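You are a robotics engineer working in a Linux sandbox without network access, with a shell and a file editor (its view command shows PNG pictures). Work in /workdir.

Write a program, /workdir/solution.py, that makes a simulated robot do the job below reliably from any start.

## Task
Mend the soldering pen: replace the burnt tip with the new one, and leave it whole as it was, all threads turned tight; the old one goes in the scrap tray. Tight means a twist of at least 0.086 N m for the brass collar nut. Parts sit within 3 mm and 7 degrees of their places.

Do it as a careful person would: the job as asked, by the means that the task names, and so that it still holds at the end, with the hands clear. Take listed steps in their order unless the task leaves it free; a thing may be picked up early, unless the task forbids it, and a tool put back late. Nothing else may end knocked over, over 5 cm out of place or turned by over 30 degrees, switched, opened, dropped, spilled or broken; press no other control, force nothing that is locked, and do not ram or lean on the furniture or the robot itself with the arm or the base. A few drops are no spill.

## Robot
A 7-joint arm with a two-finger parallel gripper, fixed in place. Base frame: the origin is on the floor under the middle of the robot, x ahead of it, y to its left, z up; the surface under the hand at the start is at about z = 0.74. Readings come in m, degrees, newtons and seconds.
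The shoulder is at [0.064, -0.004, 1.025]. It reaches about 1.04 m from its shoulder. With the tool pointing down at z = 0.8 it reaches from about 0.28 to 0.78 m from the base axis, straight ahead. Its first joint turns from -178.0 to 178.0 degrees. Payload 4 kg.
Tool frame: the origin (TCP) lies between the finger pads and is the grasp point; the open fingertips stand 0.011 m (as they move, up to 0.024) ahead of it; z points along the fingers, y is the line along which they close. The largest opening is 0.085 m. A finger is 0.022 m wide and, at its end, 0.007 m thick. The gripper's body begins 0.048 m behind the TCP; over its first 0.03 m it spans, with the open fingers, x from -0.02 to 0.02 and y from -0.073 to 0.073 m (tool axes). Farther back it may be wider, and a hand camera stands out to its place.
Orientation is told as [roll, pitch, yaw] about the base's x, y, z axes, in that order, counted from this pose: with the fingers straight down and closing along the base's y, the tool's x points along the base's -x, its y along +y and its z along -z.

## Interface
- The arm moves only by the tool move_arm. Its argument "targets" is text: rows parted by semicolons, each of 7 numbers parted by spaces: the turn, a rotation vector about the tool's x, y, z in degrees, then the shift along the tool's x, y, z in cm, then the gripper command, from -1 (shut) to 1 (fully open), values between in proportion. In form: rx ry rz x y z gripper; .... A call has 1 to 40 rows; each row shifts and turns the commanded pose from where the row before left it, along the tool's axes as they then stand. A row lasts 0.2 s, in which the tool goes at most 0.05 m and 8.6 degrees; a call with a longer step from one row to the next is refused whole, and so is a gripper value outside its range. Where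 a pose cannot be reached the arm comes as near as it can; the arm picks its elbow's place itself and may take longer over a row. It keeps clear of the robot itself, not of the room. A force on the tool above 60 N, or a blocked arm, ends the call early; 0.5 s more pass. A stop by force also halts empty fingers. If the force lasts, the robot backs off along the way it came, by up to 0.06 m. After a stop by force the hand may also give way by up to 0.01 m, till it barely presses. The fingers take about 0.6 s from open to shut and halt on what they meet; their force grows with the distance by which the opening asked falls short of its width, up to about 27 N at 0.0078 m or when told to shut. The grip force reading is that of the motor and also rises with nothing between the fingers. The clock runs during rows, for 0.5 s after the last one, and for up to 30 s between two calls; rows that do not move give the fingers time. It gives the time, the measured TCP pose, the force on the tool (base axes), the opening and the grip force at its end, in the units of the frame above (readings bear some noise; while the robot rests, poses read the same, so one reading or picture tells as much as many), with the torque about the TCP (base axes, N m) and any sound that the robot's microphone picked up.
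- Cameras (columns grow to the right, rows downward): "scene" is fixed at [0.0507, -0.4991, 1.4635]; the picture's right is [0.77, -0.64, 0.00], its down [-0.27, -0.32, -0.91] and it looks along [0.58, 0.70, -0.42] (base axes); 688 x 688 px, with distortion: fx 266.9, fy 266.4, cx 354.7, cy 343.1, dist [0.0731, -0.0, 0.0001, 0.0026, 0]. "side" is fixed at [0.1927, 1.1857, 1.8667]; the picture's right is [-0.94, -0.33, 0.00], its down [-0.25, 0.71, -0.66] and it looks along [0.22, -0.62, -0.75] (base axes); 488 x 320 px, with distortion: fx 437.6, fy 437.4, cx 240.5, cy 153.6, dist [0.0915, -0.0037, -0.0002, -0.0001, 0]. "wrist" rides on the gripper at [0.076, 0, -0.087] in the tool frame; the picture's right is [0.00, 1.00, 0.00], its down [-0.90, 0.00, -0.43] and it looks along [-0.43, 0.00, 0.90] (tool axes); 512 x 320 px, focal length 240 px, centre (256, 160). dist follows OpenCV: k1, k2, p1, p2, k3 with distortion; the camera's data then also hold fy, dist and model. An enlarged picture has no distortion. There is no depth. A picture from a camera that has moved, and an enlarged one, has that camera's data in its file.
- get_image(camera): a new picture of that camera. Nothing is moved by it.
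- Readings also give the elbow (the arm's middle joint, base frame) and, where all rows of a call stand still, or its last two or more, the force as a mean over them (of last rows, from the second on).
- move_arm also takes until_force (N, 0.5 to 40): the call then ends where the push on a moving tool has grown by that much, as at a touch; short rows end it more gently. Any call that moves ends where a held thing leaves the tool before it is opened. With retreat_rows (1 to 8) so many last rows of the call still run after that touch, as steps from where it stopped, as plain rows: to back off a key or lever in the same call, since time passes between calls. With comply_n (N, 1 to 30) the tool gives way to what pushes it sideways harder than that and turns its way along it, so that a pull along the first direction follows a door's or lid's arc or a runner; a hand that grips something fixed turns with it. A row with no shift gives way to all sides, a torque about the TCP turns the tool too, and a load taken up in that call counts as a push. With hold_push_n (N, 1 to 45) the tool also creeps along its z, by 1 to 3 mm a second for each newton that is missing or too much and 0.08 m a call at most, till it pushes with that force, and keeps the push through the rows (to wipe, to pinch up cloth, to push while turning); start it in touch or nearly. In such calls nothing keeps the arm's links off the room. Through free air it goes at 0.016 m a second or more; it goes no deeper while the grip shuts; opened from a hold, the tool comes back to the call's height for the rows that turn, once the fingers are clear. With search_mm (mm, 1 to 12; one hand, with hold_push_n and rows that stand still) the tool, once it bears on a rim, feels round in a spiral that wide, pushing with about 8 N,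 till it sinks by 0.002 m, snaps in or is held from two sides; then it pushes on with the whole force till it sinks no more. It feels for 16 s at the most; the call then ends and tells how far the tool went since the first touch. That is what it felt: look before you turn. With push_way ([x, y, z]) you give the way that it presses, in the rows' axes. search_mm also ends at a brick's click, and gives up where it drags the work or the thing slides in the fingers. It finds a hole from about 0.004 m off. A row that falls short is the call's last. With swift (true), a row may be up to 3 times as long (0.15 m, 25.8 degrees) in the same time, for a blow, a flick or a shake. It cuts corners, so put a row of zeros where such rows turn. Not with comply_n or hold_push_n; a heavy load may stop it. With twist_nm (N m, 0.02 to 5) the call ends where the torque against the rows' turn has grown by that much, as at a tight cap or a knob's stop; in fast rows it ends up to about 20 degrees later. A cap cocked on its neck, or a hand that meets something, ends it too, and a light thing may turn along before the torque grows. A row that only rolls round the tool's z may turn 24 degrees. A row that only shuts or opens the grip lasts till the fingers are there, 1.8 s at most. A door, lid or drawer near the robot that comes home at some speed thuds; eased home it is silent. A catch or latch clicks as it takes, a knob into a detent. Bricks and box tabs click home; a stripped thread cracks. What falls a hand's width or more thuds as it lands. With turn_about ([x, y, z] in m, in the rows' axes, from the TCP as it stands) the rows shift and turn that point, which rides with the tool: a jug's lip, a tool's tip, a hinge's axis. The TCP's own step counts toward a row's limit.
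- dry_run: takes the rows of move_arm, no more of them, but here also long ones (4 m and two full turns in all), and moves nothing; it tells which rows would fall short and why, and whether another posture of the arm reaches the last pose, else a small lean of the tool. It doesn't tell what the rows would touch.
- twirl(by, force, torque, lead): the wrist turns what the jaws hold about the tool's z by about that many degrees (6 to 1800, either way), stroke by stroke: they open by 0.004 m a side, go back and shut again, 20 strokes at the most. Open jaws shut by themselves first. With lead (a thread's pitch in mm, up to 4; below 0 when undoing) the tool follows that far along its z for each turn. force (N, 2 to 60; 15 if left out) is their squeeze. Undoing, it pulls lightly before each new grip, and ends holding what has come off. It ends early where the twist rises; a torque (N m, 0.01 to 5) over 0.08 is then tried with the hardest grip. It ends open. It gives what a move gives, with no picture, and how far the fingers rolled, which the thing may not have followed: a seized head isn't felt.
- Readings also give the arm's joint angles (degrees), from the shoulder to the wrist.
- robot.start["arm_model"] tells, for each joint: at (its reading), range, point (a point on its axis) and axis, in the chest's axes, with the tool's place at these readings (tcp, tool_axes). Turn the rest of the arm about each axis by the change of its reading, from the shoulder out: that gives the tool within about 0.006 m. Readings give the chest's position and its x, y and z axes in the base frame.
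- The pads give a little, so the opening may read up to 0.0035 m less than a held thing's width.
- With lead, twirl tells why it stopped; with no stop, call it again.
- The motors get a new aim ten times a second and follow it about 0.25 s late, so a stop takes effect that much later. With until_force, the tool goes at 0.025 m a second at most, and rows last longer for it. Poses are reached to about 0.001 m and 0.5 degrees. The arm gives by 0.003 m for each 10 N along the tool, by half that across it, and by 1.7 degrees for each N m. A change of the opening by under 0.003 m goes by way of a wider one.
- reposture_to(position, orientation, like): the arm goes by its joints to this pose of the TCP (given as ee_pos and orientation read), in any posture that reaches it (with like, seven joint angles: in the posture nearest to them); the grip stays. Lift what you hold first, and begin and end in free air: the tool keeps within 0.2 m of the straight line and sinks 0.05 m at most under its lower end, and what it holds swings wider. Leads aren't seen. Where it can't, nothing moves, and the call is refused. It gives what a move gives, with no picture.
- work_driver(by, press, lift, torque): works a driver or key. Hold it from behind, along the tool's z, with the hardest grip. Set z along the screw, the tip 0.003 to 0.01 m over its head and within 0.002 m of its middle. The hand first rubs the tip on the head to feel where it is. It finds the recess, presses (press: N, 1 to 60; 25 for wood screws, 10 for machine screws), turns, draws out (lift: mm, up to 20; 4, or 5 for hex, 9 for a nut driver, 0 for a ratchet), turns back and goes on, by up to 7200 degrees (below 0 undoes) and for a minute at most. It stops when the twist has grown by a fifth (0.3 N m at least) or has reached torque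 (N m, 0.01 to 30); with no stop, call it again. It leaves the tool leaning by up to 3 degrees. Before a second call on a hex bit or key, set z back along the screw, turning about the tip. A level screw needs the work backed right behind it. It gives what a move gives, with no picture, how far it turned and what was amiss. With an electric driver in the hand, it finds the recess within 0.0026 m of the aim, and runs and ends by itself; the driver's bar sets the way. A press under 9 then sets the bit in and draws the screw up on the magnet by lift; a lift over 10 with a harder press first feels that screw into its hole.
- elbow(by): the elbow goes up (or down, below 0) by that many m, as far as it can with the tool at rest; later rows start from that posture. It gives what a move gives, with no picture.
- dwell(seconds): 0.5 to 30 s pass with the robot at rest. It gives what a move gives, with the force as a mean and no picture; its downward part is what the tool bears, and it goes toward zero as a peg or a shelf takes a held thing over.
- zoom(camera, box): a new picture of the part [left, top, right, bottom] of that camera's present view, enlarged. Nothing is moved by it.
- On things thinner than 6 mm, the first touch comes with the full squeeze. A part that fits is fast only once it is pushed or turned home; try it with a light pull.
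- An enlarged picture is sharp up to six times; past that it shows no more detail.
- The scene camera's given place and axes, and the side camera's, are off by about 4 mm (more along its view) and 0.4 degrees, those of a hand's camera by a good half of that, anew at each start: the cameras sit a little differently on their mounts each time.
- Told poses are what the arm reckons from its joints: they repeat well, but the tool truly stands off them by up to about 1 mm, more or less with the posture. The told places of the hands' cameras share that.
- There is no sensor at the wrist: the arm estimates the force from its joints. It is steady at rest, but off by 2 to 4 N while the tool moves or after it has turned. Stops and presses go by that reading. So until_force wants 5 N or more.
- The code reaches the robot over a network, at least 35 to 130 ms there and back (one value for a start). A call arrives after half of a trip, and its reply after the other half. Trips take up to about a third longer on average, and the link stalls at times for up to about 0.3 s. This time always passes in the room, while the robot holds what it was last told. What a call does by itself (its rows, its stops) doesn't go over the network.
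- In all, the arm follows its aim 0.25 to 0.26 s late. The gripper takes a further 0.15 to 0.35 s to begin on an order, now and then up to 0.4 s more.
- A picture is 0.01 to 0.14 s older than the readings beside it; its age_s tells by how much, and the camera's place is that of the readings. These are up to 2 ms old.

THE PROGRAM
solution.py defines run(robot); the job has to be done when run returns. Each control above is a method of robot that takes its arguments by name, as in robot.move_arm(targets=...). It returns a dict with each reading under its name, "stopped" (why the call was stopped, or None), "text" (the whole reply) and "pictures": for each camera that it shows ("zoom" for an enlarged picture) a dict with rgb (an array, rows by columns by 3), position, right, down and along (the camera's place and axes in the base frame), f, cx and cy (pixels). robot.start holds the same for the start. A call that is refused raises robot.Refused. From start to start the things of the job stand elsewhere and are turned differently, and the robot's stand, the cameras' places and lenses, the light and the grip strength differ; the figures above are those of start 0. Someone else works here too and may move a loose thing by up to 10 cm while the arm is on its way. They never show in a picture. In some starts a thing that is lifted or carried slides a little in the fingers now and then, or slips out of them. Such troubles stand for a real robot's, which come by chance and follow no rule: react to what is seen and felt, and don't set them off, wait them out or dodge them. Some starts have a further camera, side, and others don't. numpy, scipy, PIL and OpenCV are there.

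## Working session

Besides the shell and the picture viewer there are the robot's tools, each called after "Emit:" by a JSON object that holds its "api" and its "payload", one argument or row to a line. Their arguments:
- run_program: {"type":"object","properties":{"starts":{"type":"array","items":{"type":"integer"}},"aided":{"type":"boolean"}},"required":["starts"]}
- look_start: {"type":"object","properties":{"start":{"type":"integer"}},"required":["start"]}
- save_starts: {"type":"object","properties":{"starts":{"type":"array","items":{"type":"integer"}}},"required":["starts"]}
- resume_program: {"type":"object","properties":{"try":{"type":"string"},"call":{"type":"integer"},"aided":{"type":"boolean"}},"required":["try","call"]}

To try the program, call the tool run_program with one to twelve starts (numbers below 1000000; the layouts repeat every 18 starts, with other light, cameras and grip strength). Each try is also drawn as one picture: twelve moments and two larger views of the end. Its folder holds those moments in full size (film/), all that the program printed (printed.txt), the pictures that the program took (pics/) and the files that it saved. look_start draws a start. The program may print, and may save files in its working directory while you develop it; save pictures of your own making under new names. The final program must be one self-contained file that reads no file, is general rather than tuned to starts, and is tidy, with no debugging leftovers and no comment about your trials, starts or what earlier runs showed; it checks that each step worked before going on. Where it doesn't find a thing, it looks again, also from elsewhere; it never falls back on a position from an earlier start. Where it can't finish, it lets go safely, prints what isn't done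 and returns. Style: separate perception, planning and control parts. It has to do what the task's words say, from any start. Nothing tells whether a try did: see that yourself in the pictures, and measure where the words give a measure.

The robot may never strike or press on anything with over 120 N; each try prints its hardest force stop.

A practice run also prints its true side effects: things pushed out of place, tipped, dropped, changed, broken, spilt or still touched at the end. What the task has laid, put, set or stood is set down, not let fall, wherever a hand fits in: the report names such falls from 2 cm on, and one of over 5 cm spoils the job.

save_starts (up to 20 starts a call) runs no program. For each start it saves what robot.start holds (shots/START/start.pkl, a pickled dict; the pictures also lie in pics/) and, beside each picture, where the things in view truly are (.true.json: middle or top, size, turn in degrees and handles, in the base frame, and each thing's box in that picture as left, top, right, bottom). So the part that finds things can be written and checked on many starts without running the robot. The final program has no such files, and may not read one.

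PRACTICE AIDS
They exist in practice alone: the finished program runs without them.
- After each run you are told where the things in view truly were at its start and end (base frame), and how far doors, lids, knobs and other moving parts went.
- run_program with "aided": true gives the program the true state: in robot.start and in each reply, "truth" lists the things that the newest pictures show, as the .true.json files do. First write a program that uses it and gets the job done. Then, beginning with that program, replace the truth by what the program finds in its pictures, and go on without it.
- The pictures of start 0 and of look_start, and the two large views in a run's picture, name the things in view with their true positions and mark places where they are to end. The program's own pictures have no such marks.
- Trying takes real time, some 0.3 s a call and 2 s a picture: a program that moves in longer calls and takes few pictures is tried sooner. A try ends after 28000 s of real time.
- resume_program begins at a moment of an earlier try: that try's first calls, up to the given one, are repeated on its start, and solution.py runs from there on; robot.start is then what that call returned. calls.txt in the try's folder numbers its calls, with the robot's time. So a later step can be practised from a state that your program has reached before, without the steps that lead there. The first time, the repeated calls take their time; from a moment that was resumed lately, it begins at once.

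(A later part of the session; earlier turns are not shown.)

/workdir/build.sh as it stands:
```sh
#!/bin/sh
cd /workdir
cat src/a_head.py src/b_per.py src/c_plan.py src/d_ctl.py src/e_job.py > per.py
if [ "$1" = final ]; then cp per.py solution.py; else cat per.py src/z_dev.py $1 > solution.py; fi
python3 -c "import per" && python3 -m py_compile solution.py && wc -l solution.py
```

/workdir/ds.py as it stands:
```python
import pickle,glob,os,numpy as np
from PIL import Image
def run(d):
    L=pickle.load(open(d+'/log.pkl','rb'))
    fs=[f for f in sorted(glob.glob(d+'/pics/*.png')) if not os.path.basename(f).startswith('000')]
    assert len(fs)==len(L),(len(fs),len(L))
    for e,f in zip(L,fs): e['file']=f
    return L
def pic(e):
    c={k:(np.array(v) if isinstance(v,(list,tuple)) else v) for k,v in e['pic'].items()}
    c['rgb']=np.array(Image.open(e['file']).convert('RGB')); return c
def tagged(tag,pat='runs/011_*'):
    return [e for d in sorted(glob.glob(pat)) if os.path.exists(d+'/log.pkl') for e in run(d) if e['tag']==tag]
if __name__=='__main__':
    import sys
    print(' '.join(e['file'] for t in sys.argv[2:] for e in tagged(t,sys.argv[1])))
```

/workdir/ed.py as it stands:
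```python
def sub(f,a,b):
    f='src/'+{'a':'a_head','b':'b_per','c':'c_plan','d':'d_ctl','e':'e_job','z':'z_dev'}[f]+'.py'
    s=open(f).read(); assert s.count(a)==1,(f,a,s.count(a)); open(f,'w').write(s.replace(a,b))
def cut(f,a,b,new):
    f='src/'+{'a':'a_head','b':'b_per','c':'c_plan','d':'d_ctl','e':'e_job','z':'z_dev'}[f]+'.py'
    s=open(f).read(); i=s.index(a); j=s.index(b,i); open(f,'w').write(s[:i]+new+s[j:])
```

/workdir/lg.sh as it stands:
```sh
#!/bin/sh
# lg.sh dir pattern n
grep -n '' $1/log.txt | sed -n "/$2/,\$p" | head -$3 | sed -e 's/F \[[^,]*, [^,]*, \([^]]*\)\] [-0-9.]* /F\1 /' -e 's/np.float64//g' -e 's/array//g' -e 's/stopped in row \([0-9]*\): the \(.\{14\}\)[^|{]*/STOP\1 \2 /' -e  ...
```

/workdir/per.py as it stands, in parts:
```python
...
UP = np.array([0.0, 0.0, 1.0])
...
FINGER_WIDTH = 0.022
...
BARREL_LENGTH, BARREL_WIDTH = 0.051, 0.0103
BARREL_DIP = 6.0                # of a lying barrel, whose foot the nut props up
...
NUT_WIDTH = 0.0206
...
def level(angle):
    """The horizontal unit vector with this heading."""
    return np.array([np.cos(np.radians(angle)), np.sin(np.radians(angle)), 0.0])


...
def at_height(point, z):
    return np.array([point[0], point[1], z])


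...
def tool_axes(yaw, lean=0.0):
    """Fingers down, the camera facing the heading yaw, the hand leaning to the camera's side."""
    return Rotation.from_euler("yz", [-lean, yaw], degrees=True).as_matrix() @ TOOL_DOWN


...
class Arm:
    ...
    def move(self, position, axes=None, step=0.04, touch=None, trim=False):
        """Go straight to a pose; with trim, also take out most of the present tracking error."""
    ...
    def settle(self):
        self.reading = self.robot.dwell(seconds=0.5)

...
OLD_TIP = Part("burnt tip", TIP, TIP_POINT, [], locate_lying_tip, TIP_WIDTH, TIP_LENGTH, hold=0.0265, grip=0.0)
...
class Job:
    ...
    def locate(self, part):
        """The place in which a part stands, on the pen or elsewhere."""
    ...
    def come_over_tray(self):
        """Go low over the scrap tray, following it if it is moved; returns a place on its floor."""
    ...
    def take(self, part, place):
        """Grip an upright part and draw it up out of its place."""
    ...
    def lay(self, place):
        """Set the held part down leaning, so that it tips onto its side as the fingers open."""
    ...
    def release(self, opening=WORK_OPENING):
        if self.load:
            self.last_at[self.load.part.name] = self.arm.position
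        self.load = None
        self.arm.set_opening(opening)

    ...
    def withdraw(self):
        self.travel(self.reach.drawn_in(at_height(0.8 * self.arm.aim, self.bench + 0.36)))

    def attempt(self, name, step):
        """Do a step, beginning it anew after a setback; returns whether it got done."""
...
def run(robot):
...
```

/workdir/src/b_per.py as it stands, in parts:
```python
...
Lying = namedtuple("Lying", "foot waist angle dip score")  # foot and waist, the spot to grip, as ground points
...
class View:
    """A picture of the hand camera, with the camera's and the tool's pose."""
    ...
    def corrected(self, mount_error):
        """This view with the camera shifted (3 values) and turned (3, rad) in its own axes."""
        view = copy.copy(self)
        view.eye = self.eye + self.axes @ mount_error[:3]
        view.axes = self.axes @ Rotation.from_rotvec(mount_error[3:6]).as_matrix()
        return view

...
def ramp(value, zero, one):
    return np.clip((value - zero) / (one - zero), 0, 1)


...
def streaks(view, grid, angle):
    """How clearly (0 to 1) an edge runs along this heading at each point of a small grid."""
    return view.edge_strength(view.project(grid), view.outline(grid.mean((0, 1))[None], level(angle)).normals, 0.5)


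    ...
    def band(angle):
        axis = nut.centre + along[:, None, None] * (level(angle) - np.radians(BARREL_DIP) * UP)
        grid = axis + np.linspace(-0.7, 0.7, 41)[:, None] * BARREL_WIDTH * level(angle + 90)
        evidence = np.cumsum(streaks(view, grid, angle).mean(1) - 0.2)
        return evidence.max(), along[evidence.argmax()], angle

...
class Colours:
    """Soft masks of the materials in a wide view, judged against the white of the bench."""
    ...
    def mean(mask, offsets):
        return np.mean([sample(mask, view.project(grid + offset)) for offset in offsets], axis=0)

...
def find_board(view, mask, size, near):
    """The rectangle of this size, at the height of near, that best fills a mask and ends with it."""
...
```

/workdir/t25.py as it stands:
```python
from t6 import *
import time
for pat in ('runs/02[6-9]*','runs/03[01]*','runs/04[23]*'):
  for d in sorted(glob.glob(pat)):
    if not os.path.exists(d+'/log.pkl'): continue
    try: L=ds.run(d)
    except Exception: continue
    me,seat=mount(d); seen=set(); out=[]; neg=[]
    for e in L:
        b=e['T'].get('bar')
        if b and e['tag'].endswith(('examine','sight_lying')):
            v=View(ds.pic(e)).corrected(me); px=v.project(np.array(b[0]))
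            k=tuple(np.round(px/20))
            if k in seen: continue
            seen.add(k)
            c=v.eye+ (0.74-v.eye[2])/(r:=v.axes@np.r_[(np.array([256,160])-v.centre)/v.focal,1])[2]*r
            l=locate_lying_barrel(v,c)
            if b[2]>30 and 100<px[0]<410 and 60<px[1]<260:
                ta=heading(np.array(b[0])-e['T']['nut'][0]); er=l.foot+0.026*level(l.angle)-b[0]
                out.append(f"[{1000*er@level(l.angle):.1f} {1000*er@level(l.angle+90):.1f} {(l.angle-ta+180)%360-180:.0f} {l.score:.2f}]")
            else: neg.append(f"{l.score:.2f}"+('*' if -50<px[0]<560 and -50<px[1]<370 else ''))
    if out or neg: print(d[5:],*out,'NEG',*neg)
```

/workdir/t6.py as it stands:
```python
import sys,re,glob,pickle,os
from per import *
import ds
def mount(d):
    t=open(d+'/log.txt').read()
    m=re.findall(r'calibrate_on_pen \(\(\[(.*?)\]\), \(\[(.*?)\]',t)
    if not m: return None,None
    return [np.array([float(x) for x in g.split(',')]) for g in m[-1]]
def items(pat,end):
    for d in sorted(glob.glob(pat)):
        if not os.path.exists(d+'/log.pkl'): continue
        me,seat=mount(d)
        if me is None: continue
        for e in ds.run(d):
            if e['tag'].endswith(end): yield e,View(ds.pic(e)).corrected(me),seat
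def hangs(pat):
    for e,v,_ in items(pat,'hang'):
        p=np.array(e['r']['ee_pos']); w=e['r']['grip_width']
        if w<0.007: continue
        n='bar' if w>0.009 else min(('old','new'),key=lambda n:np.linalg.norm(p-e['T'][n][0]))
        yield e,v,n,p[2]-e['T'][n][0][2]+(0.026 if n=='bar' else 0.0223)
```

```bash
cd /workdir && grep -B1 'locate_lying_barrel' runs/044_start9/log.txt | head -12 | sed -e 's/  */ /g' | cut -c1-200; python3 - <<'E'
from t6 import *
d='runs/044_start9'; me,seat=mount(d); ims=[]
for e in [e for e in ds.run(d) if e['tag'].endswith('sight_lying')][:2]:
    v=View(ds.pic(e)).corrected(me); ims+=[v.rgb,np.dstack([Colours(v).yellow*255]*3)]
cv2.imwrite('/tmp/a.png',np.hstack(ims[:2])[...,::-1].astype('uint8'))
E
./lg.sh runs/044_start3 '## lay' 10 230 | tail -5
```

```text
 > find_board Board(centre=([0.4474, 0.3023, 0.7503]), angle=75, score=(0.6353057900278228))
 > locate_lying_barrel Lying(foot=([0.4415, 0.3061, 0.74 ]), waist=([0.4658, 0.2903, 0.74 ]), angle=327, dip=6.0, score=(0.4010178829870705))
--
 > find_board Board(centre=([0.4478, 0.303 , 0.7503]), angle=65, score=(0.6050209881889472))
 > locate_lying_barrel Lying(foot=([0.442 , 0.3069, 0.74 ]), waist=([0.466 , 0.2907, 0.74 ]), angle=326, dip=6.0, score=(0.19074199988479215))
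--
 > find_board Board(centre=([0.4482, 0.3019, 0.7503]), angle=89, score=(0.631333676868417))
 > locate_lying_barrel Lying(foot=([0.4415, 0.3062, 0.74 ]), waist=([0.4667, 0.2899, 0.74 ]), angle=327, dip=6.0, score=(0.5534618350977756))
--
 > find_board Board(centre=([0.4483, 0.3039, 0.7503]), angle=43, score=(0.6169121680979679))
 > locate_lying_barrel Lying(foot=([0.4426, 0.3079, 0.74 ]), waist=([0.4663, 0.2913, 0.74 ]), angle=325, dip=6.0, score=(0.26464616515593586))
--
378:230 move 382.8 [0.4719, 0.0942, 0.7885] [0.1, -20.1, -131.4] F-0.6 w 0.0076 21.9 [17, -2, 33] | old ([0.471, 0.093, 0.785], 153.0, 20)
379:231 move 385.3 [0.4716, 0.0942, 0.7705] [0.1, -20.0, -131.4] F0.5 w 0.0076 21.5 [16, -2, 33] 6 STOP8 force on the t | old ([0.471, 0.093, 0.767], 153.0, 20)
380:232 move 386.1 [0.4717, 0.0942, 0.7705] [0.1, -20.0, -131.4] F0.4 w 0.0076 22.0 [16, -2, 33] 
381:233 move 387.3 [0.4717, 0.0943, 0.7705] [0.1, -20.0, -131.4] F0.2 w 0.02 0.0 [16, -2, 33] | old ([0.486, 0.104, 0.748], 131.0, 90)
382:234 move 389.1 [0.4677, 0.0877, 0.9092] [-0.3, 0.0, -131.3] F0.0 w 0.02 0.1 [12, -6, 43] 
```

View /tmp/a.png

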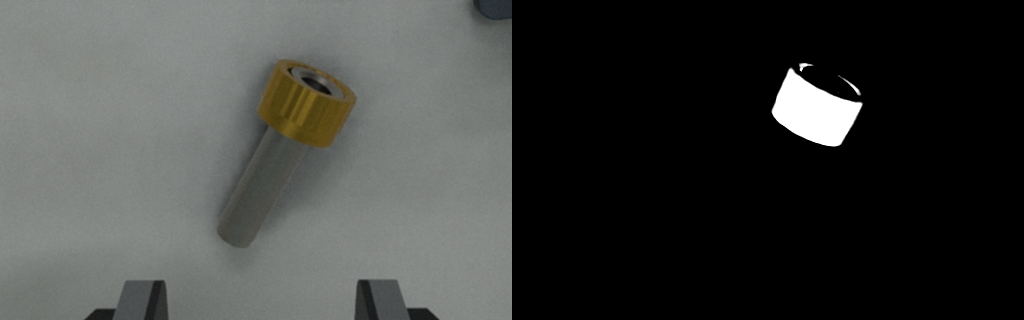

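```bash
cd /workdir && python3 - <<'E'
from ed import sub,cut
cut('b','    def band(angle):','def looks_burnt','''    def band(angle):
        axis = nut.centre + along[:, None, None] * (level(angle) - np.radians(BARREL_DIP) * UP)
        grid = axis + np.linspace(-0.7, 0.7, 41)[:, None] * BARREL_WIDTH * level(angle + 90)
        clearness = streaks(view, grid, angle).mean(1)
        near_nut = clearness[along < 0.034].mean()
        return near_nut, along[np.cumsum(clearness - near_nut / 2).argmax()], angle

    nut = find_board(view, Colours(view).yellow, (0.016, 0.022), guess + NUT_WIDTH / 2 * UP)
    along, collar = np.arange(0.008, 0.054, 0.001), at_height(nut.centre, guess[2])
    clearness, mouth, angle = max(map(band, range(360)))
    return Lying(collar + (mouth - BARREL_LENGTH) * level(angle), collar + FINGER_WIDTH * level(angle),
                 angle, BARREL_DIP, nut.score * ramp(clearness, 0, 0.2))


''')
E
./build.sh; sed -i "s/for pat in (.*):/for pat in ('runs\/031*','runs\/04[234]*'):/" t25.py; python3 t25.py | sed 's/ 0.00//g'; grep -n 'tray (\[' runs/044_start3/log.txt | sed -e 's/  */ /g' | cut -c1-260
```

```text
1440 solution.py
031_start0 [0.0 0.2 1 0.57] [-1.3 0.1 -1 0.67] [-0.3 0.2 0 0.68] [-1.3 -0.3 -2 0.73] NEG*
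031_start1 NEG 0.33* 0.03 0.02* 0.16 0.04 0.02* 0.03 0.04
031_start11 NEG 0.25 0.32 0.41 0.04 0.01 0.36 0.05 0.34 0.02 0.05 0.05
031_start2 NEG
031_start3 NEG
031_start4 NEG 0.19
031_start5 NEG*
031_start6 [-2.3 1.2 2 0.81] [-1.6 1.6 4 0.85] [-1.9 1.5 4 0.81] NEG
031_start8 NEG 0.45*
042_start0 NEG 0.43*
042_start1 NEG 0.49*
042_start11 [0.5 -0.2 1 0.75] [0.7 -0.6 3 0.77] [1.6 -1.2 -5 0.73] [1.1 -2.4 -2 0.87] [2.3 -2.2 -4 0.81] NEG
042_start2 NEG 0.51*
042_start3 [0.5 0.8 1 0.68] [0.4 0.6 1 0.65] [0.0 0.2 1 0.66] [0.7 0.9 3 0.68] [0.3 1.3 6 0.57] [0.9 1.1 4 0.68] NEG 0.09 0.21
042_start6 [-0.3 -0.5 -3 0.74] [0.5 -0.5 -2 0.66] [-0.9 0.9 2 0.70] NEG
042_start7 [2.1 -1.3 -5 0.72] [-3.0 0.7 4 0.68] [2.1 -0.9 -2 0.66] NEG
042_start9 NEG 0.46*
043_start0 NEG 0.49*
043_start10 [-0.1 -1.8 -2 0.60] [0.0 -1.2 -2 0.66] [-0.5 1.9 4 0.68] [-0.5 1.8 4 0.68] [-0.1 2.3 4 0.70] [-0.2 1.7 4 0.60] [-0.9 1.8 5 0.66] [-0.3 1.6 2 0.64] NEG
043_start12 [-1.9 0.1 -5 0.79] [-2.6 0.8 -6 0.83] [-1.6 0.2 -5 0.80] [-2.2 0.1 -5 0.84] NEG 0.30
043_start4 [0.3 0.3 -0 0.60] [0.1 -0.5 -1 0.75] [0.7 -0.2 -0 0.62] [0.2 -0.4 -0 0.76] [0.7 0.3 -0 0.61] [0.5 0.2 3 0.71] NEG 0.01 0.05 0.03 0.01
043_start9 NEG 0.47*
044_start0 NEG 0.03 0.01
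044_start1 NEG 0.14
044_start10 NEG 0.57*
044_start12 NEG 0.49* 0.13 0.03
044_start14 NEG 0.10 0.06
044_start3 [-1.2 1.3 1 0.63] [-0.3 0.9 4 0.71] NEG 0.50*
044_start4 [0.5 0.9 1 0.68] [0.6 -0.1 2 0.67] NEG 0.01
044_start9 [0.8 -2.6 -11 0.61] [0.2 -2.1 -4 0.62] [-0.0 -1.6 -6 0.68] [1.1 -2.3 -9 0.62] [0.8 -2.1 -4 0.62] [1.2 -2.7 -6 0.64] NEG 0.08 0.43
9:4 move 8.0 [0.3673, 0.1879, 1.11] [0.0, -0.2, -10.9] F [0.6, -0.5, -0.8] 0.16 w 0.0336 0.0 [15, -1, 140] | tray ([0.476, 0.098, 0.749], -99.0, 0) | rest ([0.446, 0.35, 0.751], -67.0, 0)
498:293 move 467.5 [0.3858, 0.1797, 0.8724] [11.9, -40.6, -39.3] F [1.0, 0.7, 1.3] -0.13 w 0.0176 0.0 [56, 47, 45] | bar ([0.416, 0.168, 0.766], -137.0, 2) | nut ([0.417, 0.168, 0.746], -80.0, 0) | old ([0.486, 0.103, 0.748], 131.0, 90) | tray ([0.477, 0.098, 
554:317 move 498.5 [0.4173, 0.1682, 0.7819] [0.0, -0.2, -16.0] F [-0.9, -0.8, 7.9] -0.21 w 0.0104 11.4 [11, -13, 152] | bar ([0.414, 0.169, 0.766], -127.0, 2) | nut ([0.413, 0.169, 0.746], -71.0, 0) | old ([0.49, 0.114, 0.748], 131.0, 90) | tray ([0.48, 0.109,
```

```bash
cd /workdir && ls runs/031_start7; for s in 7 5 11 2; do cat runs/031_start$s/printed.txt; grep -n '## lay\|burnt_tip_in_tray\|## stand_up' runs/031_start$s/log.txt | cut -c1-60; done
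```

```text
calls.txt
film
film.png
log.pkl
log.txt
pics
printed.txt
solution.py
mode old_tray
INJECTED old_tray [0.5487 0.0701 0.8941] 0.0
Setback while trying to put the burnt tip in the scrap tray: the burnt tip is not in the fingers.
end t 564.6 calls 385
216:## lay Place(foot=array([0.5479, 0.0702, 0.7438]), depth
235:   > burnt_tip_in_tray False
276:## lay Place(foot=array([0.5472, 0.0703, 0.7438]), depth
287:   > burnt_tip_in_tray True
mode old_mid
INJECTED old_mid [0.4215 0.2094 1.01  ] 0.0
Setback while trying to put the burnt tip in the scrap tray: the burnt tip is not in the fingers.
end t 556.4 calls 372
220:## lay Place(foot=array([0.4099, 0.1112, 0.7437]), depth
239:   > burnt_tip_in_tray False
294:## lay Place(foot=array([0.4092, 0.1105, 0.7437]), depth
305:   > burnt_tip_in_tray True
mode old_mid
INJECTED old_mid [0.5916 0.2874 1.0103] 0.0
Setback while trying to put the burnt tip in the scrap tray: the burnt tip is not in the fingers.
Setback while trying to put the burnt tip in the scrap tray: something is in the way beside the burnt tip.
Setback while trying to stand the burnt tip up: the pen leaves the hand no room there.
Setback while trying to stand the burnt tip up: the pen leaves the hand no room there.
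Setback while trying to put the burnt tip in the scrap tray: the burnt tip was not found where the hand can take it.
Setback while trying to stand the burnt tip up: the pen leaves the hand no room there.
Setback while trying to stand the burnt tip up: the pen leaves the hand no room there.
Setback while trying to stand the new tip up: the pen leaves the hand no room there.
Setback while trying to stand the new tip up: the pen leaves the hand no room there.
Setback while trying to fit the new tip: the new tip was not found.
Setback while trying to stand the new tip up: the pen leaves the hand no room there.
Setback while trying to stand the new tip up: the pen leaves the hand no room there.
Setback while trying to fit the new tip: the new tip was not found.
Setback while trying to stand the new tip up: the pen leaves the hand no room there.
Setback while trying to stand the new tip up: the pen leaves the hand no room there.
Setback while trying to fit the new tip: the new tip was not found.
Setback while trying to stand the new tip up: the pen leaves the hand no room there.
Setback while trying to stand the new tip up: the pen leaves the hand no room there.
Setback while trying to fit the new tip: the new tip was not found.
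Setback while trying to stand the new tip up: the pen leaves the hand no room there.
Setback while trying to stand the new tip up: the pen leaves the hand no room there.
Setback while trying to fit the new tip: the new tip was not found.
Not done: fit the new tip; put the barrel back; tighten the collar nut
end t 1052.0 calls 757
220:## lay Place(foot=array([0.5981, 0.2196, 0.7441]), depth
239:   > burnt_tip_in_tray False
291:   > burnt_tip_in_tray False
313:## stand_up burnt tip [0.6291 0.2866 0.7401] 
343:## stand_up burnt tip [0.6293 0.2867 0.7401] 
410:   > burnt_tip_in_tray False
432:## stand_up burnt tip [0.6291 0.2868 0.7401] 
462:## stand_up burnt tip [0.6292 0.2867 0.7401] 
517:## lay Place(foot=array([0.5989, 0.2203, 0.7441]), depth
528:   > burnt_tip_in_tray True
567:## stand_up new tip [0.6291 0.2865 0.7401] 
603:## stand_up new tip [0.6292 0.2868 0.7401] 
765:## stand_up new tip [0.6292 0.2867 0.7401] 
801:## stand_up new tip [0.6293 0.2867 0.7401] 
963:## stand_up new tip [0.6289 0.2868 0.7401] 
999:## stand_up new tip [0.6294 0.2867 0.7401] 
1161:## stand_up new tip [0.6293 0.2865 0.7401] 
1203:## stand_up new tip [0.6293 0.2867 0.7401] 
1365:## stand_up new tip [0.629  0.2867 0.7401] 
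1401:## stand_up new tip [0.6295 0.2868 0.7401] 
mode old_mid
INJECTED old_mid [0.5313 0.317  1.011 ] 0.0
Setback while trying to put the burnt tip in the scrap tray: the burnt tip is not in the fingers.
Setback while trying to fit the new tip: the part slipped out of the fingers.
end t 648.1 calls 427
220:## lay Place(foot=array([0.5274, 0.2302, 0.7436]), depth
239:   > burnt_tip_in_tray False
261:## stand_up burnt tip [0.5444 0.3086 0.7396] 
348:## lay Place(foot=array([0.5265, 0.2299, 0.7436]), depth
359:   > burnt_tip_in_tray True
```

```bash
cd /workdir && cat > x_fall.py <<'E'

def _run(robot):
    job=Job(robot); arm=job.arm
    for f in(job.measure_pen,job.undo_nut,job.take_off_barrel): job.attempt('x',f)
    job.take(OLD_TIP,job.locate(OLD_TIP)); place=job.come_over_tray()
    arm.move(place.foot+0.12*UP,tool_axes(place.yaw,25)); job.release(0.02); arm.settle(); print('dropped',robot.T['old'])
    arm.move(place.foot+0.15*UP,tool_axes(place.yaw))
    if job.seat[0]>0.52:
        job.take(OLD_TIP,job.locate(OLD_TIP)); job.lay(job.come_over_tray()); print('relaid',robot.T['old'])
    job.withdraw()
E
./build.sh x_fall.py
```

```text
1450 solution.py
```

Emit:
{"api": "run_program", "payload": {
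  "starts": [4,14],
  "aided": true
}}

```text
start 4: the program ran to its end; ended at 251 s after 160 calls; force stops 0; side effects: it burnt on the floor; picture: runs/045_start4/film.png
truly, at the start (base frame, m): new tip middle [0.352, 0.4, 0.772], turned -80.0 degrees; steel barrel middle [0.45, 0.3, 0.902], turned -90.0 degrees; brass collar nut middle [0.45, 0.3, 0.875], turned -90.0 degrees; burnt tip middle [0.45, 0.3, 0.922], turned -90.0 degrees; scrap top [0.369, 0.194, 0.744], turned -107.0 degrees; wooden tip rest middle [0.421, 0.411, 0.751], turned -80.0 degrees; scrap tray middle [0.369, 0.194, 0.749], turned -107.0 degrees
truly, at the end (base frame, m): new tip middle [0.352, 0.4, 0.772], turned -80.0 degrees; steel barrel middle [0.433, 0.069, 0.766], turned -5.0 degrees; brass collar nut middle [0.432, 0.069, 0.746], turned -143.0 degrees; burnt tip middle [0.212, 0.201, 0.004], turned 29.0 degrees; scrap top [0.368, 0.194, 0.744], turned -107.0 degrees; scrap tray middle [0.368, 0.194, 0.749], turned -107.0 degrees; blue patch plug middle [0.332, -0.016, 0.746], turned 0.0 degrees; red patch plug middle [0.426, -0.013, 0.746], turned 0.0 degrees; wooden tip rest middle [0.421, 0.411, 0.751], turned -80.0 degrees; yellow patch plug middle [0.285, -0.026, 0.746], turned 0.0 degrees
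dropped ([0.212, 0.201, 0.004], 29.0, 90)
end t 250.6 calls 160

start 14: the program crashed; ended at 296 s after 197 calls; force stops 0; side effects: none; picture: runs/045_start14/film.png
truly, at the start (base frame, m): new tip middle [0.429, 0.544, 0.772], turned -103.0 degrees; steel barrel middle [0.55, 0.4, 0.902], turned -90.0 degrees; brass collar nut middle [0.55, 0.4, 0.875], turned -90.0 degrees; scrap top [0.466, 0.292, 0.744], turned -124.0 degrees; scrap tray middle [0.466, 0.292, 0.749], turned -124.0 degrees
truly, at the end (base frame, m): new tip middle [0.429, 0.544, 0.772], turned -103.0 degrees; steel barrel middle [0.541, 0.167, 0.766], turned 3.0 degrees; brass collar nut middle [0.541, 0.166, 0.746], turned -154.0 degrees; scrap top [0.466, 0.292, 0.744], turned -124.0 degrees; black patch plug middle [0.573, -0.063, 0.746], turned 0.0 degrees; red patch lead middle [0.526, -0.085, 0.743]; red patch plug middle [0.526, 0.087, 0.746], turned 0.0 degrees; wiring chart middle [0.899, -0.16, 0.873], turned -90.0 degrees; white patch plug middle [0.479, -0.066, 0.744], turned 0.0 degrees; blue patch lead middle [0.432, -0.085, 0.743]; black patch lead middle [0.573, -0.235, 0.743]; blue patch plug middle [0.432, 0.084, 0.746], turned 0.0 degrees; red patch plug middle [0.526, -0.257, 0.746], turned 0.0 degrees; yellow patch plug middle [0.385, 0.074, 0.746], turned 0.0 degrees; white patch lead middle [0.479, -0.235, 0.742]
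dropped ([-0.117, 0.108, 0.05], 126.0, 90)
Traceback (most recent call last):
  File "solution.py", line 1439, in run
    try: _run(spy); print('end t',spy.last['t'],'calls',spy.n)
         ~~~~^^^^^
  File "solution.py", line 1449, in _run
    job.take(OLD_TIP,job.locate(OLD_TIP)); job.lay(job.come_over_tray()); print('relaid',robot.T['old'])
                     ~~~~~~~~~~^^^^^^^^^
  File "solution.py", line 1408, in g
    r=f(s,*a,**k)
  File "solution.py", line 941, in locate
    for foot in self.sightings(part):
                ~~~~~~~~~~~~~~^^^^^^
  File "solution.py", line 919, in sightings
    yield self.search(part.name, in_likely_place, self.last_at[part.name])
          ~~~~~~~~~~~^^^^^^^^^^^^^^^^^^^^^^^^^^^^^^^^^^^^^^^^^^^^^^^^^^^^^
  File "solution.py", line 1408, in g
    r=f(s,*a,**k)
  File "solution.py", line 854, in search
    raise Setback(f"the {name} was not found")
<run_path>.Setback: the burnt tip was not found
```

```bash
cd /workdir && sed -i 's/0.12\*UP,tool_axes(place.yaw,25)/0.10*UP,tool_axes(place.yaw)/' x_fall.py && ./build.sh x_fall.py
```

```text
1450 solution.py
```

Emit:
{"api": "run_program", "payload": {
  "starts": [4,14],
  "aided": true
}}

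```text
start 4: the program ran to its end; ended at 250 s after 160 calls; force stops 0; side effects: none; picture: runs/046_start4/film.png
truly, at the start (base frame, m): new tip middle [0.352, 0.4, 0.772], turned -80.0 degrees; steel barrel middle [0.45, 0.3, 0.902], turned -90.0 degrees; brass collar nut middle [0.45, 0.3, 0.875], turned -90.0 degrees; burnt tip middle [0.45, 0.3, 0.922], turned -90.0 degrees; scrap top [0.369, 0.194, 0.744], turned -107.0 degrees; wooden tip rest middle [0.421, 0.411, 0.751], turned -80.0 degrees; scrap tray middle [0.369, 0.194, 0.749], turned -107.0 degrees
truly, at the end (base frame, m): new tip middle [0.352, 0.4, 0.772], turned -80.0 degrees; steel barrel middle [0.433, 0.066, 0.766], turned -5.0 degrees; brass collar nut middle [0.433, 0.066, 0.746], turned 134.0 degrees; burnt tip middle [0.383, 0.192, 0.766], turned -74.0 degrees; scrap top [0.369, 0.194, 0.744], turned -107.0 degrees; scrap tray middle [0.369, 0.194, 0.749], turned -107.0 degrees; blue patch plug middle [0.332, -0.016, 0.746], turned 0.0 degrees; red patch plug middle [0.426, -0.013, 0.746], turned 0.0 degrees; wooden tip rest middle [0.421, 0.411, 0.751], turned -80.0 degrees; yellow patch plug middle [0.285, -0.026, 0.746], turned 0.0 degrees
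dropped ([0.383, 0.192, 0.766], -74.0, 0)
end t 249.8 calls 160

start 14: the program ran to its end; ended at 294 s after 190 calls; force stops 0; side effects: none; picture: runs/046_start14/film.png
truly, at the start (base frame, m): new tip middle [0.429, 0.544, 0.772], turned -103.0 degrees; steel barrel middle [0.55, 0.4, 0.902], turned -90.0 degrees; brass collar nut middle [0.55, 0.4, 0.875], turned -90.0 degrees; scrap top [0.466, 0.292, 0.744], turned -124.0 degrees; scrap tray middle [0.466, 0.292, 0.749], turned -124.0 degrees
truly, at the end (base frame, m): new tip middle [0.429, 0.544, 0.772], turned -103.0 degrees; steel barrel middle [0.542, 0.167, 0.766], turned 4.0 degrees; brass collar nut middle [0.542, 0.166, 0.746], turned 160.0 degrees; burnt tip middle [0.457, 0.295, 0.748], turned -102.0 degrees; scrap top [0.466, 0.293, 0.744], turned -124.0 degrees; scrap tray middle [0.466, 0.293, 0.749], turned -124.0 degrees; blue patch plug middle [0.432, 0.084, 0.746], turned 0.0 degrees; yellow patch plug middle [0.385, 0.074, 0.746], turned 0.0 degrees; red patch plug middle [0.526, 0.087, 0.746], turned 0.0 degrees
dropped ([0.481, 0.291, 0.766], -89.0, 0)
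relaid ([0.457, 0.295, 0.748], -102.0, 90)
end t 293.7 calls 190
```

```bash
cd /workdir && cat > t31.py <<'E'
import re,glob,numpy as np
R=[]
for f in sorted(glob.glob('runs/0[34]*/log.txt')):
    t=open(f).read()
    if '= twist' not in t: continue
    seg=t[t.rindex('## cinch_nut'):t.rindex('= twist')]
    rows=[(float(a),float(w),float(g),'nut (' in rest) for a,w,g,rest in re.findall(r'F \[.*?\] (\S+) w (\S+) (\S+) (.*)',seg) if float(g)>5][1:]
    rows=np.array(rows); moved=np.flatnonzero(rows[:,3]); last=moved[-1] if len(moved) else -1
    w0=rows[:,1].min(); first=np.flatnonzero(rows[:,1]>np.minimum.accumulate(rows[:,1])+0.0003)[0]
    R.append((f[5:-8],rows[:,2].min(),rows[:max(first-4,0),0],rows[max(first-1,0):,0]))
for lo,hi in((0,19.5),(19.5,22),(22,26),(26,50)):
    S=[r for r in R if lo<=r[1]<hi]; free=np.concatenate([r[2] for r in S]); pk=[r[3].max() for r in S]; mean=np.concatenate([r[3] for r in S])
    print(lo,hi,len(S),'free %.3f+-%.3f (n=%d)'%(free.mean(),free.std(),len(free)),'slipping mean %.3f'%mean.mean(),'peak min/med %.2f %.2f'%(min(pk),np.median(pk)))
print(sorted((round(r[1],1),r[0],r[3].max()) for r in R)[:6])
E
python3 t31.py; python3 -m pyflakes per.py; python3 -m pycodestyle --max-line-length=120 per.py | head; awk 'length>120' per.py
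```

```text
0 19.5 17 free -0.106+-0.176 (n=102) slipping mean 0.043 peak min/med -0.24 0.23
19.5 22 21 free -0.050+-0.114 (n=54) slipping mean 0.038 peak min/med -0.21 0.21
22 26 20 free 0.002+-0.133 (n=124) slipping mean 0.076 peak min/med -0.06 0.24
26 50 4 free -0.003+-0.106 (n=26) slipping mean 0.115 peak min/med 0.15 0.28
[(np.float64(16.7), '031_start2', np.float64(0.09)), (np.float64(16.7), '044_start10', np.float64(0.23)), (np.float64(17.6), '032_start316', np.float64(0.12)), (np.float64(17.6), '042_start2', np.float64(0.04)), (np.float64(17.9), '040_start316', np.float64(0.08)), (np.float64(18.0), '041_start410', np.float64(0.1))]
python3.13: No module named pyflakes
python3.13: No module named pycodestyle
```

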